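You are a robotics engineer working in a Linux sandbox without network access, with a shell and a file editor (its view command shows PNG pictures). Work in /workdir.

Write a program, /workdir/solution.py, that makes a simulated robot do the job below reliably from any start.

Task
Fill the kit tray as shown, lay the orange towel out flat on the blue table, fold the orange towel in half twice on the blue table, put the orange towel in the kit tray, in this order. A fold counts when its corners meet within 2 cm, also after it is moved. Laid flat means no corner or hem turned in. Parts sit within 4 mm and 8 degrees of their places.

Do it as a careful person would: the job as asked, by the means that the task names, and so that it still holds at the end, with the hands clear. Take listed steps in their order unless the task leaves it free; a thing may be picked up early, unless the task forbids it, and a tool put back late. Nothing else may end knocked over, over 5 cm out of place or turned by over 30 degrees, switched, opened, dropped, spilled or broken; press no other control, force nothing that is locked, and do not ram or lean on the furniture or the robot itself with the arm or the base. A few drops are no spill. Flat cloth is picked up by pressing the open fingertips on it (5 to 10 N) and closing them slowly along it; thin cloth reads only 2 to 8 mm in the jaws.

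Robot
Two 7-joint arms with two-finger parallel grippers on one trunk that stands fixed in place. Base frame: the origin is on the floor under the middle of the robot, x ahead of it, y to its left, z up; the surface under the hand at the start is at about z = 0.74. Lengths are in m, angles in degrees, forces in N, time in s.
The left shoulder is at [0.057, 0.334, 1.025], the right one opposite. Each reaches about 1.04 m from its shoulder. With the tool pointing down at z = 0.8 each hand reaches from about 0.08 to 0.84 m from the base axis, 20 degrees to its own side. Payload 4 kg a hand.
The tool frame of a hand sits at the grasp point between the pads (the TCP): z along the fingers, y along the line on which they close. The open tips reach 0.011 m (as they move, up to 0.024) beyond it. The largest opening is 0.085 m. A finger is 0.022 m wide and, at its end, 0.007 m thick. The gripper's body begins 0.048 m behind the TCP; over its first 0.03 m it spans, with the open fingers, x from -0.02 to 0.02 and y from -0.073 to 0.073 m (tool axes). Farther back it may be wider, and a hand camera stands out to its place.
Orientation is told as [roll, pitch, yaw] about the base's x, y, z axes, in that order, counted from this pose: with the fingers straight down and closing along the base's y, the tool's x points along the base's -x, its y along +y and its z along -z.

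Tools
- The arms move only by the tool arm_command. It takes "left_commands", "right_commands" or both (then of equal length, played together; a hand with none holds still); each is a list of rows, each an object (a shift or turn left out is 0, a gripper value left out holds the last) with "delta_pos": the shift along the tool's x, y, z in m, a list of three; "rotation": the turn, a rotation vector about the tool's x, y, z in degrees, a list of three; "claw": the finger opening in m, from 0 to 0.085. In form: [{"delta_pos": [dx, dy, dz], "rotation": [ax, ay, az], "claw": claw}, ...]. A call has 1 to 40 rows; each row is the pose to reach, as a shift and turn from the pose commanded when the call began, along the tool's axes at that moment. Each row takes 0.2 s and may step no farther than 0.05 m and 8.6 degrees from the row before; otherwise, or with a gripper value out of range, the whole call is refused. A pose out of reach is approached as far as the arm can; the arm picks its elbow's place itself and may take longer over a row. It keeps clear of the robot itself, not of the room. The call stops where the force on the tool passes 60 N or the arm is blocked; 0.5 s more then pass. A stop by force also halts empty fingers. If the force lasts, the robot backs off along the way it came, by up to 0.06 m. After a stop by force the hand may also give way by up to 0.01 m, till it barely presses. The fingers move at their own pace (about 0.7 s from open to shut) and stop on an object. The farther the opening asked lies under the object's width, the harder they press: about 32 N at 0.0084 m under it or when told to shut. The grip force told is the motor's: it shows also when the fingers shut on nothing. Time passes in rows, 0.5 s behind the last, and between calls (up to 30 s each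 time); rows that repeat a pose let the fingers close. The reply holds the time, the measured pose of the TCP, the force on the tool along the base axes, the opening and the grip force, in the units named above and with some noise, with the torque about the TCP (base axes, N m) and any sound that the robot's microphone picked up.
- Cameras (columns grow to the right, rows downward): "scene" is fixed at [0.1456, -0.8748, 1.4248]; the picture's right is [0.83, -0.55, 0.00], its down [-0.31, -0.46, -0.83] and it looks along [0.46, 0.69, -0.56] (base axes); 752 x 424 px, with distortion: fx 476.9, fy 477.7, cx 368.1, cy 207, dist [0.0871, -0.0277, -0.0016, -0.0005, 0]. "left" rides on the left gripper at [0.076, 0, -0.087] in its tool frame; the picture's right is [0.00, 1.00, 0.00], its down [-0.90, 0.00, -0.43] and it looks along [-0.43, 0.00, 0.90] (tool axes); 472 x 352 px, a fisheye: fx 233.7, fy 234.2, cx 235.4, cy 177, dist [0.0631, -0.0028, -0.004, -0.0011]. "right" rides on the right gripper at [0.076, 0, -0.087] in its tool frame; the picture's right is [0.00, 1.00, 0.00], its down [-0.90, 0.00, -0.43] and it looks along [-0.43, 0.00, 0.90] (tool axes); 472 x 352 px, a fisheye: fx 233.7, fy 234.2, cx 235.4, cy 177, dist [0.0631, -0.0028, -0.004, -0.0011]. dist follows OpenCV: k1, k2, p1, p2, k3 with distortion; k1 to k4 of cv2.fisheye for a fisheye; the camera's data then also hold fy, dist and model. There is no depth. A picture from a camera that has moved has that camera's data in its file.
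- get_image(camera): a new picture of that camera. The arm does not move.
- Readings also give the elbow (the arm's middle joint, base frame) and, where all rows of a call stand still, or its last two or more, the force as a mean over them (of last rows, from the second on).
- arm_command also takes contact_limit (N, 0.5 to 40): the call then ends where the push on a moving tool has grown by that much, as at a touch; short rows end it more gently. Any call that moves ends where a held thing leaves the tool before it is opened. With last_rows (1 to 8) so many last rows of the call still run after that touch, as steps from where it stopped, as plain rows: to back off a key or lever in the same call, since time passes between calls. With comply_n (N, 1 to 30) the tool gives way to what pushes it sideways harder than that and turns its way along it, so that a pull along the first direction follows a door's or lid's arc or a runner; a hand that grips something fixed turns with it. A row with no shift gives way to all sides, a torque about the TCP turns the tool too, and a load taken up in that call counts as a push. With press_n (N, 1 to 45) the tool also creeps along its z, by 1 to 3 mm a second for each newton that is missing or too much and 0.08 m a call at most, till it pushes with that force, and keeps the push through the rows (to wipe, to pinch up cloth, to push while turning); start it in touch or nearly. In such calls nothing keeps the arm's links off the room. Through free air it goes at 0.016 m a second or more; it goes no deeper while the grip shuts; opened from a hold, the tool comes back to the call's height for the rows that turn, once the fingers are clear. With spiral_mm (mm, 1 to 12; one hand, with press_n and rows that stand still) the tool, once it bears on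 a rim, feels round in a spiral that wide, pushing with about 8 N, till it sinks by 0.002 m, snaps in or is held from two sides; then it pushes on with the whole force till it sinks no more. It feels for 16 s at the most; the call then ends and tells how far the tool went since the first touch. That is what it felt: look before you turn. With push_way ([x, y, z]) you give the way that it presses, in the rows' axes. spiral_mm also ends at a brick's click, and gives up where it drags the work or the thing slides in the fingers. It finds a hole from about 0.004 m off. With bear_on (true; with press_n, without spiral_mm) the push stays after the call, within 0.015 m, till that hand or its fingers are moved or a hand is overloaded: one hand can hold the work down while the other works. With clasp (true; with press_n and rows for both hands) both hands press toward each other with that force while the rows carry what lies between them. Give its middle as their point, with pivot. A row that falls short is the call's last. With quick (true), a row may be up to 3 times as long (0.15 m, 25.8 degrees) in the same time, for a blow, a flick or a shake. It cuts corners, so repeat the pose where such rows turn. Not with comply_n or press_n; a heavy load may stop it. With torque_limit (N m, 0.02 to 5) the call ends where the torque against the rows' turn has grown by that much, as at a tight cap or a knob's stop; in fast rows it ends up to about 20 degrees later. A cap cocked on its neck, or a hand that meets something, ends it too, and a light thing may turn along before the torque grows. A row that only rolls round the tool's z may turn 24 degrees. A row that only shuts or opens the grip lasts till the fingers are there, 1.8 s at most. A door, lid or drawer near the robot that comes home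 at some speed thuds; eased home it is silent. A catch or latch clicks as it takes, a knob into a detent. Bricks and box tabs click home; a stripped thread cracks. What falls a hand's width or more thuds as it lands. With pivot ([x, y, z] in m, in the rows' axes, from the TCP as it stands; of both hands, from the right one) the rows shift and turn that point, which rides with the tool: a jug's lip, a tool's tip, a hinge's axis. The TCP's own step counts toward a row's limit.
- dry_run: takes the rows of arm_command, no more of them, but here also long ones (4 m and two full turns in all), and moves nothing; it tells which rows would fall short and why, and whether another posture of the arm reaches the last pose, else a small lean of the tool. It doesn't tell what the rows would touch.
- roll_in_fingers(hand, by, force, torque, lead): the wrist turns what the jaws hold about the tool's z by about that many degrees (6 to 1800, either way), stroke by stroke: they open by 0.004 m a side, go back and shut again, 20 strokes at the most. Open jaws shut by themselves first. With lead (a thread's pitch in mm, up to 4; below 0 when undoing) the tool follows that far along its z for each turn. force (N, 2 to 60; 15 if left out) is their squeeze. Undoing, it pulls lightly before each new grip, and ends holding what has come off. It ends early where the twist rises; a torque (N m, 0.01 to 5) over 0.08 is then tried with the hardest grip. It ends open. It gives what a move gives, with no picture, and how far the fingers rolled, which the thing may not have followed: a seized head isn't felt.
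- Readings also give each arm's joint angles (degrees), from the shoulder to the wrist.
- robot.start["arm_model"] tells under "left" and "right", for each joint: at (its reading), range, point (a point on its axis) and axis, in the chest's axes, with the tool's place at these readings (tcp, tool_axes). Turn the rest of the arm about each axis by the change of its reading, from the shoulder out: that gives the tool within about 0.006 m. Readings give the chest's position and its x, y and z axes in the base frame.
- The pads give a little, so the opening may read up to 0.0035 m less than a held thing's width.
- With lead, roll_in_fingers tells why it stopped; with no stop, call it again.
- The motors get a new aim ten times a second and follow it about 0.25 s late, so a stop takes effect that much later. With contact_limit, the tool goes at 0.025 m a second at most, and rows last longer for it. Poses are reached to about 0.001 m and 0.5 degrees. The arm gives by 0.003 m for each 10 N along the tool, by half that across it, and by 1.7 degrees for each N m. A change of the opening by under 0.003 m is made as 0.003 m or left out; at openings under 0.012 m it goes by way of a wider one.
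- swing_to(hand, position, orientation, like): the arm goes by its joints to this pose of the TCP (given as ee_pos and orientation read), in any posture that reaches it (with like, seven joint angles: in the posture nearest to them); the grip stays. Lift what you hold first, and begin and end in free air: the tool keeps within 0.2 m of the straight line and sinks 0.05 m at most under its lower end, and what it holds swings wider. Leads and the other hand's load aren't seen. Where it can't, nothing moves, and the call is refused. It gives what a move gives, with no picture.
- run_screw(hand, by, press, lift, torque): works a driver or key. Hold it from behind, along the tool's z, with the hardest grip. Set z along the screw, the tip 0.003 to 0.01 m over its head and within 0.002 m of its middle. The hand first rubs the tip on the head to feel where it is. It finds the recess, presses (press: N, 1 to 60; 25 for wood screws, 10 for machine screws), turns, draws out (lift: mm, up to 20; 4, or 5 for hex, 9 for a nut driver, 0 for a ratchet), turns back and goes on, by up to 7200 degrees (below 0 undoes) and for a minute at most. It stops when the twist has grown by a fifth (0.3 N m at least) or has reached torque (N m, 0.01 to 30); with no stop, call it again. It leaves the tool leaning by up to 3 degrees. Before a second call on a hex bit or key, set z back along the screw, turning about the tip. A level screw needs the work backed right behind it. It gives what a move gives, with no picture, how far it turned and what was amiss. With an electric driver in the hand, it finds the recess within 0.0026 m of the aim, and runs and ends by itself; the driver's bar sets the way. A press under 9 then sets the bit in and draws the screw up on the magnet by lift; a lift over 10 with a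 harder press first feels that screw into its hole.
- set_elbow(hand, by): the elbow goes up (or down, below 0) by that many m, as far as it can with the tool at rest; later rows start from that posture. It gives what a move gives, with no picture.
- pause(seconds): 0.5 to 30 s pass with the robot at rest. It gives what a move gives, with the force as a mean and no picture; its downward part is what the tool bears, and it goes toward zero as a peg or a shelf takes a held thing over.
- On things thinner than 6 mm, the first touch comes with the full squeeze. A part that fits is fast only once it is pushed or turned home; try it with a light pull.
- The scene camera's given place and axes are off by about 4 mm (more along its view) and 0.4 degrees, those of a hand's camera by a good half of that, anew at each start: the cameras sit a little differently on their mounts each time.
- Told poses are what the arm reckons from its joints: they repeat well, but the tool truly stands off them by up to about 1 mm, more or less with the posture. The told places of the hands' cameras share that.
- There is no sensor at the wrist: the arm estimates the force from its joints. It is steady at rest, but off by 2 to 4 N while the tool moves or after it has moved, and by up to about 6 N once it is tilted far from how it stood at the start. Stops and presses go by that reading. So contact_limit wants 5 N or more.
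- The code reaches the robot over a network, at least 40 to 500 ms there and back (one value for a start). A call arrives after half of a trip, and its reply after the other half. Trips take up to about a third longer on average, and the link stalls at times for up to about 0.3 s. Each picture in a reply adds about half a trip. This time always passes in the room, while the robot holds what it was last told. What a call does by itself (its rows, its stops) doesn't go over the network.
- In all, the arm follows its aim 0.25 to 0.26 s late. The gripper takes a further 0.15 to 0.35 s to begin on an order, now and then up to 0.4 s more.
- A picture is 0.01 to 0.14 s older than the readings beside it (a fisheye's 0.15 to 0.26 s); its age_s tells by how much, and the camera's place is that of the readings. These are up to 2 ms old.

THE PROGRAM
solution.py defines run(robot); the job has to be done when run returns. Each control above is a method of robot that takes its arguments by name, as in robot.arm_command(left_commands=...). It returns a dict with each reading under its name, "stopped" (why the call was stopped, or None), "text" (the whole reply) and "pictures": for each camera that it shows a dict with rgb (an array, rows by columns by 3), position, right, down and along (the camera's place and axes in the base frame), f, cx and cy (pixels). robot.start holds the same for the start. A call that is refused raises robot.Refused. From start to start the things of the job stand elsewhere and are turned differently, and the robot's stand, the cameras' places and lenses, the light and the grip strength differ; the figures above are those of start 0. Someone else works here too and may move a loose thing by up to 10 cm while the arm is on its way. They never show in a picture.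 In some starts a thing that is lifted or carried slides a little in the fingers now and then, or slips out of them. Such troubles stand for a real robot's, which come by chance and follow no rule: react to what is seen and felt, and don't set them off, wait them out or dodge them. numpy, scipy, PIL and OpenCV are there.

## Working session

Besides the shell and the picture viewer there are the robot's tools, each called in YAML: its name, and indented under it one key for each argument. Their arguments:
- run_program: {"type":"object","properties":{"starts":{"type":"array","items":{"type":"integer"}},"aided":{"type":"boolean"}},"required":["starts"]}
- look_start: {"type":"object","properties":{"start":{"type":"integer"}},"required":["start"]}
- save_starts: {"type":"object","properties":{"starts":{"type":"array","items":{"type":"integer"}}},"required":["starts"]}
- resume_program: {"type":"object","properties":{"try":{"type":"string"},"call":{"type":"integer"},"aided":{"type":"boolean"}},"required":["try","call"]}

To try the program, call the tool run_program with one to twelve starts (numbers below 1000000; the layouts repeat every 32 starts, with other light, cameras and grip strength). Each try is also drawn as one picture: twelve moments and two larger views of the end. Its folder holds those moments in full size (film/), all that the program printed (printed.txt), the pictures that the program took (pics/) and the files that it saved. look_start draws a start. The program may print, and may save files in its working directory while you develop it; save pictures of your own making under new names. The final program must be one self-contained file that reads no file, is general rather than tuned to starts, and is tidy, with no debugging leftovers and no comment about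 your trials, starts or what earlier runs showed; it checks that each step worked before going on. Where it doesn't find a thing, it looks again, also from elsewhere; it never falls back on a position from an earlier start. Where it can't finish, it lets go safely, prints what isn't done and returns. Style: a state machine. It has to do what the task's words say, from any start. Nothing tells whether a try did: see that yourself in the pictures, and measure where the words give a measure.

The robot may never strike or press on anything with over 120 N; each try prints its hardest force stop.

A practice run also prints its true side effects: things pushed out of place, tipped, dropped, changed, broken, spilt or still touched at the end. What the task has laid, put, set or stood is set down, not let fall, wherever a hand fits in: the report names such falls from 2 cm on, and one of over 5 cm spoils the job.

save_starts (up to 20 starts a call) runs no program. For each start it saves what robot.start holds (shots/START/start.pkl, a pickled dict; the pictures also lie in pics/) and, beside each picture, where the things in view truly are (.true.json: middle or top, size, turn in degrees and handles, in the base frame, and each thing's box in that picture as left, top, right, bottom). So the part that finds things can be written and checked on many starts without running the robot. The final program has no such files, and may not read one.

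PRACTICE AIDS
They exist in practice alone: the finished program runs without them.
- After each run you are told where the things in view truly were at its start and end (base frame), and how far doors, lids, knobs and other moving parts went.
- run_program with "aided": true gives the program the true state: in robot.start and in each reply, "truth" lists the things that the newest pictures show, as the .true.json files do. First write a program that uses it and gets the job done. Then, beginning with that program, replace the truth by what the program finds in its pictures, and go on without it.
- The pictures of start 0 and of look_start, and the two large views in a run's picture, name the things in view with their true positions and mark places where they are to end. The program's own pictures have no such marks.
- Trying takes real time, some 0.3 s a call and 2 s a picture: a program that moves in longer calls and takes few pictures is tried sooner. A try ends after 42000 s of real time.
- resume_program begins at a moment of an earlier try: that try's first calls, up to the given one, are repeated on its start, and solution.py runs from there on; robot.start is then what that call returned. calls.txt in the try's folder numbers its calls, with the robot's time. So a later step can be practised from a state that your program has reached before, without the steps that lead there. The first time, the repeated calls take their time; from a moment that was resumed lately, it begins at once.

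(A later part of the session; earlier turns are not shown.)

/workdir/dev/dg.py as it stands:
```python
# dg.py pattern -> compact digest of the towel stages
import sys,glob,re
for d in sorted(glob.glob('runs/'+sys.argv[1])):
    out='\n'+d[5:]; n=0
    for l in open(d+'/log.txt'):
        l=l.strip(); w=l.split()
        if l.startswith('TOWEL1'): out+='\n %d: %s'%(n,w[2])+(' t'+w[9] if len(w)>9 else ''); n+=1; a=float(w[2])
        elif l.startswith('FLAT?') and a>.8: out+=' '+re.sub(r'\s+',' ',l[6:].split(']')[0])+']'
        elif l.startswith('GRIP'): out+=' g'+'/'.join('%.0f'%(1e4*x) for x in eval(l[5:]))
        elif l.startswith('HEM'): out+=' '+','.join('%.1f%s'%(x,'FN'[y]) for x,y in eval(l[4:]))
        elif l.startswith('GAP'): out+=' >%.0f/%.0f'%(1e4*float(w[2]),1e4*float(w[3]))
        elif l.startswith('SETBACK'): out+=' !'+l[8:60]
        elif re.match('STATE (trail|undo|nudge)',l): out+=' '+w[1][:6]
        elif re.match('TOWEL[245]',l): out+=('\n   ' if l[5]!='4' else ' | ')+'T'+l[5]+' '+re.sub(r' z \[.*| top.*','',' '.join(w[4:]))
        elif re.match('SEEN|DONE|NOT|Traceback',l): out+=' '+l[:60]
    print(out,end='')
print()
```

run_program:
  starts: [35,36,37,42,40,43,33,38,39,44,50,51]
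  aided: true

```text
start 35: the program ran to its end; ended at 1103 s after 414 calls; force stops 0; side effects: none; picture: runs/042_start35/film.png
truly, at the start (base frame, m): gloss bottle middle [0.448, 0.126, 0.798], turned 71.0 degrees; rain repellent bottle middle [0.419, 0.006, 0.783], turned 79.0 degrees; scent vial middle [0.717, 0.179, 0.773], turned -67.0 degrees; wax pot middle [0.499, 0.312, 0.764], turned 93.0 degrees; applicator block middle [0.456, 0.218, 0.766], turned -31.0 degrees; orange towel middle [0.59, 0.073, 0.76], its own corners [[0.64, 0.145, 0.743], [0.676, 0.006, 0.746], [0.58, -0.06, 0.743], [0.502, 0.189, 0.743]], 35% lying open; blue table top [0.744, -0.11, 0.74], turned -90.0 degrees; kit tray top [0.545, -0.445, 0.744], turned -90.0 degrees; kit tray middle [0.58, -0.445, 0.756], turned -90.0 degrees
truly, at the end (base frame, m): gloss bottle middle [0.702, -0.352, 0.806], turned 26.0 degrees; rain repellent bottle middle [0.701, -0.401, 0.791], turned -57.0 degrees; scent vial middle [0.702, -0.44, 0.781], turned -21.0 degrees; wax pot middle [0.701, -0.494, 0.772], turned 78.0 degrees; applicator block middle [0.701, -0.549, 0.774], turned -90.0 degrees; orange towel middle [0.465, -0.021, 0.746], its own corners [[0.566, 0.148, 0.749], [0.557, -0.193, 0.743], [0.517, -0.198, 0.751], [0.525, 0.147, 0.761]], 56% lying open; blue table top [0.744, -0.11, 0.74], turned -90.0 degrees; kit tray top [0.544, -0.448, 0.744], turned -90.0 degrees; kit tray middle [0.579, -0.448, 0.756], turned -90.0 degrees

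start 36: the program ran to its end; ended at 1171 s after 460 calls; force stops 0; side effects: none; picture: runs/042_start36/film.png
truly, at the start (base frame, m): gloss bottle middle [0.597, 0.397, 0.798], turned 3.0 degrees; rain repellent bottle middle [0.498, 0.238, 0.783], turned 148.0 degrees; scent vial middle [0.601, 0.303, 0.773], turned 68.0 degrees; wax pot middle [0.727, 0.473, 0.764], turned 43.0 degrees; applicator block middle [0.527, 0.39, 0.766], turned 10.0 degrees; orange towel middle [0.73, 0.123, 0.76], its own corners [[0.767, 0.205, 0.743], [0.826, 0.071, 0.745], [0.745, -0.007, 0.743], [0.608, 0.215, 0.743]], 34% lying open; blue table top [0.794, -0.06, 0.74], turned -90.0 degrees; kit tray top [0.595, -0.395, 0.744], turned -90.0 degrees
truly, at the end (base frame, m): orange towel middle [0.544, 0.058, 0.754], its own corners [[0.643, 0.142, 0.766], [0.455, -0.123, 0.749], [0.671, 0.081, 0.743], [0.576, 0.218, 0.757]], 42% lying open; blue table top [0.794, -0.06, 0.74], turned -90.0 degrees; kit tray top [0.595, -0.395, 0.744], turned -90.0 degrees; kit tray middle [0.63, -0.395, 0.756], turned -90.0 degrees

start 37: the program ran to its end; ended at 912 s after 428 calls; force stops 0; side effects: none; picture: runs/042_start37/film.png
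truly, at the start (base frame, m): gloss bottle middle [0.48, 0.34, 0.798], turned 25.0 degrees; rain repellent bottle middle [0.743, 0.313, 0.783], turned 75.0 degrees; scent vial middle [0.49, 0.25, 0.773], turned -20.0 degrees; wax pot middle [0.689, 0.423, 0.764], turned -15.0 degrees; applicator block middle [0.74, 0.513, 0.766], turned 105.0 degrees; orange towel middle [0.692, 0.166, 0.76], its own corners [[0.737, 0.238, 0.743], [0.777, 0.097, 0.747], [0.676, 0.033, 0.743], [0.599, 0.279, 0.743]], 35% lying open; blue table top [0.794, -0.01, 0.74], turned -90.0 degrees; kit tray top [0.595, -0.345, 0.744], turned -90.0 degrees
truly, at the end (base frame, m): gloss bottle middle [0.756, -0.255, 0.806], turned -36.0 degrees; rain repellent bottle middle [0.754, -0.301, 0.791], turned 40.0 degrees; scent vial middle [0.752, -0.344, 0.781], turned -7.0 degrees; wax pot middle [0.612, -0.327, 0.768], turned 133.0 degrees; applicator block middle [0.74, 0.513, 0.766], turned 105.0 degrees; orange towel middle [0.692, 0.166, 0.76], its own corners [[0.737, 0.238, 0.743], [0.777, 0.097, 0.747], [0.676, 0.033, 0.743], [0.599, 0.279, 0.743]], 35% lying open; blue table top [0.794, -0.01, 0.74], turned -90.0 degrees; kit tray top [0.595, -0.344, 0.744], turned -93.0 degrees; kit tray middle [0.63, -0.345, 0.756], turned -93.0 degrees; leaflet middle [0.988, -0.376, 0.873], turned -93.0 degrees; folded t-shirt middle [0.665, 0.978, 0.769], turned -89.0 degrees; folded t-shirt middle [0.661, 0.968, 0.749], turned -91.0 degrees

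start 42: the program ran to its end; ended at 1019 s after 446 calls; force stops 0; side effects: none; picture: runs/042_start42/film.png
truly, at the start (base frame, m): gloss bottle middle [0.575, 0.289, 0.798], turned 34.0 degrees; rain repellent bottle middle [0.742, 0.259, 0.783], turned -32.0 degrees; scent vial middle [0.631, 0.483, 0.773], turned -137.0 degrees; wax pot middle [0.436, 0.161, 0.764], turned -6.0 degrees; applicator block middle [0.596, 0.36, 0.766], turned -67.0 degrees; orange towel middle [0.673, 0.144, 0.76], its own corners [[0.721, 0.217, 0.744], [0.757, 0.077, 0.747], [0.675, 0.015, 0.743], [0.569, 0.265, 0.743]], 34% lying open; blue table top [0.744, -0.06, 0.74], turned -90.0 degrees; kit tray top [0.545, -0.395, 0.744], turned -90.0 degrees
truly, at the end (base frame, m): gloss bottle middle [0.703, -0.298, 0.806], turned -12.0 degrees; rain repellent bottle middle [0.703, -0.347, 0.791], turned 170.0 degrees; scent vial middle [0.702, -0.388, 0.781], turned 51.0 degrees; wax pot middle [0.702, -0.439, 0.772], turned -111.0 degrees; applicator block middle [0.703, -0.495, 0.774], turned 90.0 degrees; orange towel middle [0.563, -0.389, 0.757], its own corners [[0.479, -0.454, 0.771], [0.487, -0.46, 0.747], [0.478, -0.456, 0.748], [0.473, -0.45, 0.763]], 26% lying open; blue table top [0.744, -0.06, 0.74], turned -90.0 degrees; kit tray top [0.545, -0.395, 0.744], turned -90.0 degrees; wheel nut middle [0.49, -1.0, 0.755], turned -90.0 degrees; folded t-shirt middle [0.615, 0.928, 0.769], turned -89.0 degrees; folded t-shirt middle [0.611, 0.918, 0.749], turned -91.0 degrees; wheel nut middle [0.585, -0.99, 0.755], turned -90.0 degrees

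start 40: the program ran to its end; ended at 979 s after 421 calls; force stops 0; side effects: none; picture: runs/042_start40/film.png
truly, at the start (base frame, m): gloss bottle middle [0.502, 0.279, 0.798], turned 49.0 degrees; rain repellent bottle middle [0.43, 0.351, 0.783], turned 128.0 degrees; scent vial middle [0.435, -0.001, 0.773], turned -130.0 degrees; wax pot middle [0.428, 0.185, 0.764], turned 45.0 degrees; applicator block middle [0.713, 0.226, 0.766], turned -174.0 degrees; orange towel middle [0.647, 0.055, 0.76], its own corners [[0.697, 0.145, 0.745], [0.744, 0.004, 0.743], [0.683, -0.07, 0.743], [0.518, 0.176, 0.743]], 35% lying open; blue table top [0.744, -0.11, 0.74], turned -90.0 degrees; kit tray top [0.545, -0.445, 0.744], turned -90.0 degrees
truly, at the end (base frame, m): gloss bottle middle [0.704, -0.349, 0.806], turned -12.0 degrees; rain repellent bottle middle [0.704, -0.396, 0.791], turned 158.0 degrees; scent vial middle [0.703, -0.438, 0.781], turned 96.0 degrees; wax pot middle [0.703, -0.49, 0.772], turned -74.0 degrees; applicator block middle [0.704, -0.545, 0.774], turned 90.0 degrees; orange towel middle [0.571, 0.003, 0.743], its own corners [[0.74, 0.178, 0.746], [0.741, -0.169, 0.743], [0.4, -0.166, 0.749], [0.399, 0.17, 0.743]], 100% lying open; blue table top [0.744, -0.11, 0.74], turned -90.0 degrees; kit tray top [0.546, -0.445, 0.744], turned -90.0 degrees; kit tray middle [0.581, -0.445, 0.756], turned -90.0 degrees

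start 43: the program ran to its end; ended at 956 s after 429 calls; force stops 0; side effects: none; picture: runs/042_start43/film.png
truly, at the start (base frame, m): gloss bottle middle [0.476, 0.16, 0.798], turned -176.0 degrees; rain repellent bottle middle [0.718, 0.434, 0.783], turned -135.0 degrees; scent vial middle [0.624, 0.462, 0.773], turned -76.0 degrees; wax pot middle [0.52, 0.34, 0.764], turned -53.0 degrees; applicator block middle [0.517, 0.249, 0.766], turned -134.0 degrees; orange towel middle [0.678, 0.124, 0.76], its own corners [[0.727, 0.197, 0.744], [0.765, 0.055, 0.744], [0.653, -0.015, 0.752], [0.59, 0.248, 0.743]], 36% lying open; blue table top [0.794, -0.06, 0.74], turned -90.0 degrees; kit tray top [0.595, -0.395, 0.744], turned -90.0 degrees; kit tray middle [0.63, -0.395, 0.756], turned -90.0 degrees
truly, at the end (base frame, m): gloss bottle middle [0.753, -0.3, 0.806], turned 139.0 degrees; rain repellent bottle middle [0.752, -0.348, 0.791], turned -142.0 degrees; scent vial middle [0.753, -0.388, 0.781], turned -94.0 degrees; wax pot middle [0.752, -0.44, 0.772], turned -68.0 degrees; applicator block middle [0.753, -0.498, 0.774], turned 90.0 degrees; orange towel middle [0.609, -0.388, 0.757], its own corners [[0.52, -0.449, 0.767], [0.535, -0.467, 0.772], [0.537, -0.464, 0.749], [0.523, -0.458, 0.764]], 27% lying open; blue table top [0.794, -0.06, 0.74], turned -90.0 degrees; kit tray top [0.595, -0.396, 0.744], turned -90.0 degrees; wheel nut middle [0.54, -1.0, 0.755], turned -90.0 degrees; folded t-shirt middle [0.665, 0.928, 0.769], turned -89.0 degrees; wheel nut middle [0.635, -0.99, 0.755], turned -90.0 degrees

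start 33: the program ran to its end; ended at 1136 s after 474 calls; force stops 0; side effects: none; picture: runs/042_start33/film.png
truly, at the start (base frame, m): gloss bottle middle [0.679, 0.177, 0.798], turned -85.0 degrees; rain repellent bottle middle [0.47, 0.203, 0.783], turned 141.0 degrees; scent vial middle [0.654, 0.234, 0.773], turned 0.0 degrees; wax pot middle [0.427, 0.045, 0.764], turned -146.0 degrees; applicator block middle [0.468, 0.277, 0.766], turned 45.0 degrees; orange towel middle [0.589, 0.009, 0.759], its own corners [[0.638, 0.082, 0.744], [0.676, -0.061, 0.744], [0.561, -0.133, 0.752], [0.501, 0.169, 0.743]], 37% lying open; blue table top [0.744, -0.16, 0.74], turned -90.0 degrees; kit tray top [0.545, -0.495, 0.744], turned -90.0 degrees
truly, at the end (base frame, m): gloss bottle middle [0.702, -0.4, 0.806], turned -146.0 degrees; rain repellent bottle middle [0.702, -0.449, 0.791], turned 6.0 degrees; scent vial middle [0.702, -0.489, 0.781], turned -157.0 degrees; wax pot middle [0.702, -0.542, 0.772], turned 139.0 degrees; applicator block middle [0.702, -0.597, 0.774], turned -90.0 degrees; orange towel middle [0.564, -0.489, 0.757], its own corners [[0.482, -0.559, 0.768], [0.481, -0.551, 0.747], [0.478, -0.551, 0.752], [0.475, -0.556, 0.755]], 26% lying open; blue table top [0.744, -0.16, 0.74], turned -90.0 degrees; kit tray top [0.545, -0.497, 0.744], turned -90.0 degrees; folded t-shirt middle [0.615, 0.828, 0.769], turned -89.0 degrees; folded t-shirt middle [0.611, 0.818, 0.749], turned -91.0 degrees; wheel nut middle [0.49, -1.1, 0.755], turned -90.0 degrees

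start 38: the program ran to its end; ended at 1212 s after 486 calls; force stops 0; side effects: none; picture: runs/042_start38/film.png
truly, at the start (base frame, m): gloss bottle middle [0.622, 0.216, 0.798], turned -87.0 degrees; rain repellent bottle middle [0.456, 0.188, 0.783], turned 14.0 degrees; scent vial middle [0.698, 0.316, 0.773], turned -123.0 degrees; wax pot middle [0.479, 0.0, 0.764], turned -100.0 degrees; applicator block middle [0.493, 0.34, 0.766], turned -6.0 degrees; orange towel middle [0.682, -0.016, 0.759], its own corners [[0.718, 0.059, 0.743], [0.77, -0.082, 0.743], [0.681, -0.147, 0.743], [0.583, 0.133, 0.743]], 36% lying open; blue table top [0.794, -0.16, 0.74], turned -90.0 degrees; kit tray top [0.595, -0.495, 0.744], turned -90.0 degrees
truly, at the end (base frame, m): gloss bottle middle [0.796, -0.328, 0.806], turned -138.0 degrees; rain repellent bottle middle [0.791, -0.375, 0.791], turned 8.0 degrees; scent vial middle [0.787, -0.416, 0.781], turned -47.0 degrees; wax pot middle [0.782, -0.468, 0.772], turned -104.0 degrees; applicator block middle [0.662, -0.351, 0.758], turned -165.0 degrees; orange towel middle [0.682, -0.016, 0.759], its own corners [[0.718, 0.059, 0.743], [0.77, -0.082, 0.743], [0.681, -0.147, 0.743], [0.583, 0.133, 0.743]], 36% lying open; blue table top [0.794, -0.16, 0.74], turned -90.0 degrees; kit tray top [0.63, -0.408, 0.744], turned -96.0 degrees; kit tray middle [0.665, -0.412, 0.756], turned -96.0 degrees; leaflet middle [0.965, -0.527, 0.873], turned -91.0 degrees; folded t-shirt middle [0.665, 0.828, 0.769], turned -89.0 degrees; folded t-shirt middle [0.661, 0.818, 0.749], turned -91.0 degrees

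start 39: the program ran to its end; ended at 998 s after 445 calls; force stops 0; side effects: none; picture: runs/042_start39/film.png
truly, at the start (base frame, m): gloss bottle middle [0.492, 0.543, 0.798], turned 161.0 degrees; rain repellent bottle middle [0.408, 0.286, 0.783], turned -151.0 degrees; scent vial middle [0.593, 0.424, 0.773], turned -108.0 degrees; wax pot middle [0.502, 0.434, 0.764], turned -179.0 degrees; applicator block middle [0.453, 0.138, 0.766], turned -88.0 degrees; orange towel middle [0.667, 0.198, 0.76], its own corners [[0.713, 0.27, 0.743], [0.752, 0.132, 0.746], [0.66, 0.066, 0.743], [0.574, 0.352, 0.743]], 36% lying open; blue table top [0.744, -0.01, 0.74], turned -90.0 degrees; kit tray top [0.545, -0.345, 0.744], turned -90.0 degrees
truly, at the end (base frame, m): gloss bottle middle [0.702, -0.251, 0.806], turned 83.0 degrees; rain repellent bottle middle [0.702, -0.298, 0.791], turned -122.0 degrees; scent vial middle [0.703, -0.34, 0.781], turned 81.0 degrees; wax pot middle [0.705, -0.393, 0.772], turned 43.0 degrees; applicator block middle [0.705, -0.448, 0.774], turned 91.0 degrees; orange towel middle [0.564, -0.337, 0.757], its own corners [[0.481, -0.406, 0.748], [0.477, -0.405, 0.753], [0.488, -0.41, 0.77], [0.49, -0.407, 0.747]], 26% lying open; blue table top [0.744, -0.01, 0.74], turned -90.0 degrees; kit tray top [0.546, -0.351, 0.744], turned -89.0 degrees; wheel nut middle [0.49, -0.95, 0.755], turned -90.0 degrees; wheel nut middle [0.585, -0.94, 0.755], turned -90.0 degrees; folded t-shirt middle [0.615, 0.978, 0.769], turned -89.0 degrees; folded t-shirt middle [0.611, 0.968, 0.749], turned -91.0 degrees

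start 44: the program ran to its end; ended at 1114 s after 499 calls; force stops 0; side effects: none; picture: runs/042_start44/film.png
truly, at the start (base frame, m): gloss bottle middle [0.583, 0.283, 0.798], turned 81.0 degrees; rain repellent bottle middle [0.732, 0.223, 0.783], turned 79.0 degrees; scent vial middle [0.554, 0.095, 0.773], turned -8.0 degrees; wax pot middle [0.506, 0.17, 0.764], turned 90.0 degrees; applicator block middle [0.761, 0.288, 0.766], turned 90.0 degrees; orange towel middle [0.767, 0.047, 0.76], its own corners [[0.814, 0.124, 0.744], [0.853, -0.023, 0.745], [0.767, -0.088, 0.758], [0.677, 0.193, 0.743]], 35% lying open; blue table top [0.844, -0.11, 0.74], turned -90.0 degrees; kit tray top [0.645, -0.445, 0.744], turned -90.0 degrees
truly, at the end (base frame, m): gloss bottle middle [0.805, -0.349, 0.806], turned 36.0 degrees; rain repellent bottle middle [0.805, -0.398, 0.791], turned 58.0 degrees; scent vial middle [0.804, -0.44, 0.781], turned -10.0 degrees; wax pot middle [0.804, -0.49, 0.772], turned -54.0 degrees; applicator block middle [0.803, -0.548, 0.774], turned 90.0 degrees; orange towel middle [0.669, -0.443, 0.757], its own corners [[0.583, -0.499, 0.782], [0.585, -0.515, 0.747], [0.584, -0.508, 0.763], [0.578, -0.5, 0.778]], 27% lying open; blue table top [0.844, -0.11, 0.74], turned -90.0 degrees; kit tray top [0.647, -0.446, 0.744], turned -90.0 degrees; folded t-shirt middle [0.715, 0.878, 0.769], turned -89.0 degrees; folded t-shirt middle [0.711, 0.868, 0.749], turned -91.0 degrees

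start 50: the program ran to its end; ended at 946 s after 433 calls; force stops 0; side effects: none; picture: runs/042_start50/film.png
truly, at the start (base frame, m): gloss bottle middle [0.488, 0.161, 0.798], turned 3.0 degrees; rain repellent bottle middle [0.457, 0.005, 0.783], turned 8.0 degrees; scent vial middle [0.707, 0.235, 0.773], turned 18.0 degrees; wax pot middle [0.713, 0.159, 0.764], turned 24.0 degrees; applicator block middle [0.434, 0.297, 0.766], turned 177.0 degrees; orange towel middle [0.607, -0.036, 0.76], its own corners [[0.657, 0.05, 0.745], [0.707, -0.083, 0.745], [0.635, -0.171, 0.758], [0.482, 0.088, 0.743]], 36% lying open; blue table top [0.744, -0.21, 0.74], turned -90.0 degrees; kit tray top [0.545, -0.545, 0.744], turned -90.0 degrees; kit tray middle [0.58, -0.545, 0.756], turned -90.0 degrees
truly, at the end (base frame, m): gloss bottle middle [0.702, -0.449, 0.806], turned -56.0 degrees; rain repellent bottle middle [0.703, -0.496, 0.791], turned -125.0 degrees; scent vial middle [0.702, -0.538, 0.781], turned -143.0 degrees; wax pot middle [0.702, -0.59, 0.772], turned -95.0 degrees; applicator block middle [0.702, -0.645, 0.774], turned 90.0 degrees; orange towel middle [0.561, -0.543, 0.756], its own corners [[0.476, -0.623, 0.747], [0.489, -0.623, 0.747], [0.483, -0.612, 0.767], [0.47, -0.608, 0.754]], 27% lying open; blue table top [0.744, -0.21, 0.74], turned -90.0 degrees; kit tray top [0.545, -0.545, 0.744], turned -90.0 degrees; folded t-shirt middle [0.615, 0.778, 0.769], turned -89.0 degrees; folded t-shirt middle [0.611, 0.768, 0.749], turned -91.0 degrees

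start 51: the program ran to its end; ended at 1447 s after 531 calls; force stops 0; side effects: none; picture: runs/042_start51/film.png
truly, at the start (base frame, m): gloss bottle middle [0.495, 0.375, 0.798], turned 127.0 degrees; rain repellent bottle middle [0.503, 0.475, 0.783], turned 171.0 degrees; scent vial middle [0.714, 0.417, 0.773], turned -12.0 degrees; wax pot middle [0.62, 0.416, 0.764], turned -41.0 degrees; applicator block middle [0.485, 0.053, 0.766], turned -54.0 degrees; orange towel middle [0.625, 0.18, 0.76], its own corners [[0.665, 0.256, 0.743], [0.72, 0.123, 0.746], [0.622, 0.044, 0.743], [0.524, 0.33, 0.743]], 36% lying open; blue table top [0.744, -0.01, 0.74], turned -90.0 degrees; kit tray top [0.545, -0.345, 0.744], turned -90.0 degrees; kit tray middle [0.58, -0.345, 0.756], turned -90.0 degrees
truly, at the end (base frame, m): gloss bottle middle [0.7, -0.252, 0.806], turned 85.0 degrees; rain repellent bottle middle [0.701, -0.3, 0.791], turned 169.0 degrees; scent vial middle [0.701, -0.342, 0.781], turned -174.0 degrees; wax pot middle [0.701, -0.392, 0.772], turned -179.0 degrees; applicator block middle [0.7, -0.449, 0.774], turned 90.0 degrees; orange towel middle [0.642, 0.019, 0.746], its own corners [[0.781, 0.205, 0.749], [0.71, -0.126, 0.75], [0.571, -0.099, 0.743], [0.44, 0.148, 0.743]], 84% lying open; blue table top [0.744, -0.01, 0.74], turned -90.0 degrees; kit tray top [0.544, -0.348, 0.744], turned -90.0 degrees; kit carton middle [0.98, 0.11, 0.8], turned -73.0 degrees; leaflet middle [0.961, -0.321, 0.873], turned -91.0 degrees; kit tray middle [0.579, -0.348, 0.756], turned -90.0 degrees
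```

```bash
cd /workdir; python3 dev/dg.py "042_*"
```

```text
042_start33
 0: 0.35 t78 4.0N,8.3F g41/41 >23/32
 1: 0.95 t9 [342 327 338 342] 2.8N,7.7F g49/35 >43/32
 2: 0.98 t8 [340 339 341 342] g49/41
   T2 360 176 L (2 -15) R (-9 -2) g128 | T4 181 180 (-1 -10) (1 -8) (10 -6) MAX 12 g133
   T5 184 185 (-14 -11) (-16 -9) (-3 -1) MAX 18 undo_b g64 g75 trail_
 3: 0.30 t48 3.7N,8.8F g41/41 >41/35
 4: 0.46 t27 4.5F,4.7N g43/61 >43/49
 5: 0.54 t19 6.3N,8.2F g61/41 >43/41
 6: 0.55 t33 3.4N,9.4F g43/52 >43/41
 7: 0.96 t14 [340 332 341 338] g43/41
   T2 364 175 L (5 -16) R (-8 -5) g113 | T4 178 178 (6 -8) (2 -10) (10 -6) MAX 12 g104
   T5 184 180 (-3 -7) (-8 -4) (-8 -1) MAX 9
042_start35
 0: 0.33 t75 4.8N,9.3F g44/31 >44/31
 1: 0.98 t9 [338 335 341 342] g44/31
   T2 359 175 L (0 -15) R (-5 -2) g109 | T4 181 177 (0 -14) (6 -9) (11 -7) MAX 14 g127
   T5 180 186 (-9 -9) (-9 -4) (-16 26) MAX 36 undo_b g73 g88 trail_
 2: 0.48 t28 2.6N,8.1F g39/65 g47 >36/47
 3: 0.48 t20 2.6F,3.9N g39/39 >36/39
 4: 0.44 t25 3.1N,8.4F g44/44 >39/39
 5: 0.53 t22 2.0N,7.6N g44/44 >44/39
 6: 0.54 t21 2.5N,5.6F g44/44 >44/39
 7: 0.53 t21 4.2N,5.6F g68/44 g60 >39/44
042_start36
 0: 0.32 t76 3.6N,8.1F g60/31 >47/29
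 1: 0.95 t10 [335 337 343 342] g44/36
   T2 359 175 L (-6 -17) R (-9 -3) g81 | T4 182 183 (-4 -12) (3 -4) (11 -1) MAX 19 g112
   T5 183 186 (-14 -12) (-13 -5) (-6 0) MAX 18 undo_b g75 g81 trail_
 2: 0.32 t49 5.4N,7.1N g60/47 >31/36
 3: 0.35 t38 6.5N,8.1N g57/44 >47/39
 4: 0.35 t36 6.4N,6.5F g36/39 >31/39
 5: 0.36 t36 6.9N,7.6N g36/57 >31/23
 6: 0.37 t45 6.7N,8.5F g36/65 g39 >31/31
 7: 0.35 t44 5.5N,6.0F g57/60 >31/44
042_start37 !the rain repellent bottle does not go into its pocke !a move ended early (stopped in row 18 (right hand):  !a move ended early (out of reach) !a move ended early (stopped in row 18 (right hand):  !the wax pot has moved !the wax pot has moved !the wax pot has moved !the wax pot has moved !the wax pot has moved !the wax pot has moved !the wax pot has moved !the wax pot has moved
042_start38 !the tray has moved nudge_ !a move ended early (stopped in row 14 (right hand):  !the wax pot has moved !a move ended early (stopped in row 25 (right hand):  !a move ended early (out of reach) !a move ended early (out of reach) !a move ended early (out of reach) !a move ended early (out of reach) !a move ended early (out of reach) !a move ended early (out of reach) !a move ended early (out of reach) !a move ended early (out of reach)
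042_start39
 0: 0.34 t75  g32 trail_
 1: 0.45 t36 4.2N,6.4N g32/48 >27/44
 2: 0.85 t21 [336 326 258 338] 3.3F,3.8N g40/32 >40/32
 3: 0.96 t12 [338 339 337 332] g32/40
   T2 358 172 L (0 -14) R (-12 -4) g88 | T4 179 188 (-3 -13) (8 -9) (18 -2) MAX 24 g101
   T5 193 186 (-11 -13) (-4 -10) (3 4) MAX 22 undo_b g61 trail_
 4: 0.53 t40 6.1N,7.8F g44/32 >40/27
 5: 0.97 t9 [337 334 339 338] g40/27
   T2 358 174 L (-1 -16) R (-3 -5) g105 | T4 177 175 (0 -10) (3 -9) (6 -4) MAX 10 g107
   T5 192 179 (-5 -11) (-4 -7) (-3 2) MAX 13
042_start40
 0: 0.33 t76 4.8N,10.7F g43/29 >41/23
 1: 0.95 t11 [339 327 338 342] 2.8N,8.0F g49/29 >43/29
 2: 0.97 t11 [341 337 340 342] g43/29
   T2 360 175 L (1 -16) R (-7 -3) g84 | T4 182 177 (0 -9) (3 -6) (10 -3) MAX 12 g125
   T5 183 186 (-6 -8) (-6 -4) (-9 6) MAX 14 undo_b g64 g87 trail_
 3: 0.32 t41 3.8N,8.7F g52/43 >43/41
 4: 0.33 t53 5.7N,9.0F g41/49 >35/43
 5: 0.39 t44 5.9N,8.0F g49/61 >43/41
 6: 0.38 t36 6.1F,9.1N g32/52 >32/49
 7: 0.79 t28 3.1N,5.1F g43/29 >41/29
042_start42
 0: 0.34 t75 5.8N g48/33 >48/24
 1: 0.97 t9 [341 330 338 340] g45/39
   T2 361 176 L (5 -21) R (-8 -8) g93 | T4 185 182 (4 -12) (9 -9) (17 -0) MAX 18 g129
   T5 180 191 (-3 -12) (-5 -6) (-1 9) MAX 21 undo_b g33 trail_
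 2: 0.46 t29 5.5N,7.5F g48/33 >45/27
 3: 0.90 t31 [317 314 338 335] 3.4F,5.4N g27/45 >27/45
 4: 0.97 t10 [339 340 339 336] g48/36
   T2 361 173 L (-0 -16) R (-9 -10) g87 | T4 180 191 (-2 -7) (10 -6) (20 5) MAX 25 g108
   T5 189 182 (-4 -6) (2 -1) (6 8) MAX 17
042_start43
 0: 0.34 t77 5.2N,8.0F g44/31 >44/27
 1: 0.97 t11 [339 334 341 340] g41/31
   T2 358 175 L (-1 -14) R (-4 -1) g105 | T4 183 175 (-2 -13) (6 -4) (10 -2) MAX 16 g119
   T5 183 187 (-7 -12) (-1 -5) (5 3) MAX 19 undo_b g37 trail_
 2: 0.48 t34 7.2N,8.5N g31/48 >31/44
 3: 0.91 t28 [337 308 323 335] 3.5F,4.7N g41/24 >41/24
 4: 0.97 t10 [338 338 341 335] g27/41
   T2 359 173 L (-3 -11) R (-12 -6) g105 | T4 180 185 (-4 -12) (5 -9) (15 -2) MAX 21 g92
   T5 187 186 (-18 -15) (-9 -12) (-3 2) MAX 23
042_start44 !the wax pot has moved !a move ended early (stopped in row 34 (right hand):  !the applicator block does not go into its pocket
 0: 0.34 t74 4.5N,10.2F g45/38 >38/32
 1: 0.96 t9 [343 332 337 342] g45/38
   T2 360 175 L (0 -20) R (-9 -5) g90 | T4 182 178 (3 -5) (-2 -4) (7 0) MAX 10 g125
   T5 189 186 (-7 -1) (-12 1) (-15 9) MAX 17 undo_b g80 g70 trail_
 2: 0.64 t51 1.2N,6.1N g48/35 >45/35
 3: 0.97 t11 [342 335 341 342] g45/35
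   T2 358 177 L (6 -17) R (-6 -5) g90 | T4 186 182 (3 -6) (12 3) (18 8) MAX 20 g112
   T5 201 184 (2 -5) (9 2) (16 4) MAX 17
042_start50
 0: 0.34 t80 4.2N,10.1F g43/32 >40/29
 1: 0.96 t13 [341 332 341 342] g40/36
   T2 360 177 L (1 -15) R (-4 -5) g112 | T4 184 174 (0 -13) (7 -7) (12 -3) MAX 16 g122
   T5 177 190 (-8 -13) (-10 -6) (-4 3) MAX 16 undo_b g47 trail_
 2: 0.41 t30  g47 trail_
 3: 0.52 t23 10.9F g40/58 >36/47
 4: 0.96 t17 [339 335 315 303] 3.7N,5.4F g40/32 >40/32
 5: 0.97 t9 [341 335 339 338] g40/40
   T2 368 174 L (2 -15) R (-13 -7) g83 | T4 185 183 (1 -13) (7 -7) (17 1) MAX 21 g108
   T5 183 191 (-4 -13) (11 -7) (11 6) MAX 24
042_start51 !the gloss bottle does not go into its pocket !the wax pot has moved
 0: 0.35 t75 3.2N,9.0F g37/32 >23/28
 1: 0.96 t12 [341 327 341 342] 2.8N,7.9F g48/37 >44/37
 2: 0.98 t9 [342 337 341 344] g44/28
   T2 365 177 L (5 -18) R (-8 -5) g85 | T4 187 181 (2 -8) (9 -4) (16 1) MAX 17 g120
   T5 180 193 (-1 -7) (-1 -4) (4 9) MAX 17 undo_b g71 g76 trail_
 3: 0.31 t42 5.7N,7.5N g37/39 >37/37
 4: 0.33 t44 3.4N,9.3F g37/69 g37 >37/32
 5: 0.33 t49 6.7N,7.8F g53/108 g87 >48/76
 6: 0.33 t45 10.5N g39/76 g87 >37/80
 7: 0.32 t46 6.8F,8.8N g28/80 g87 >28/80
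```

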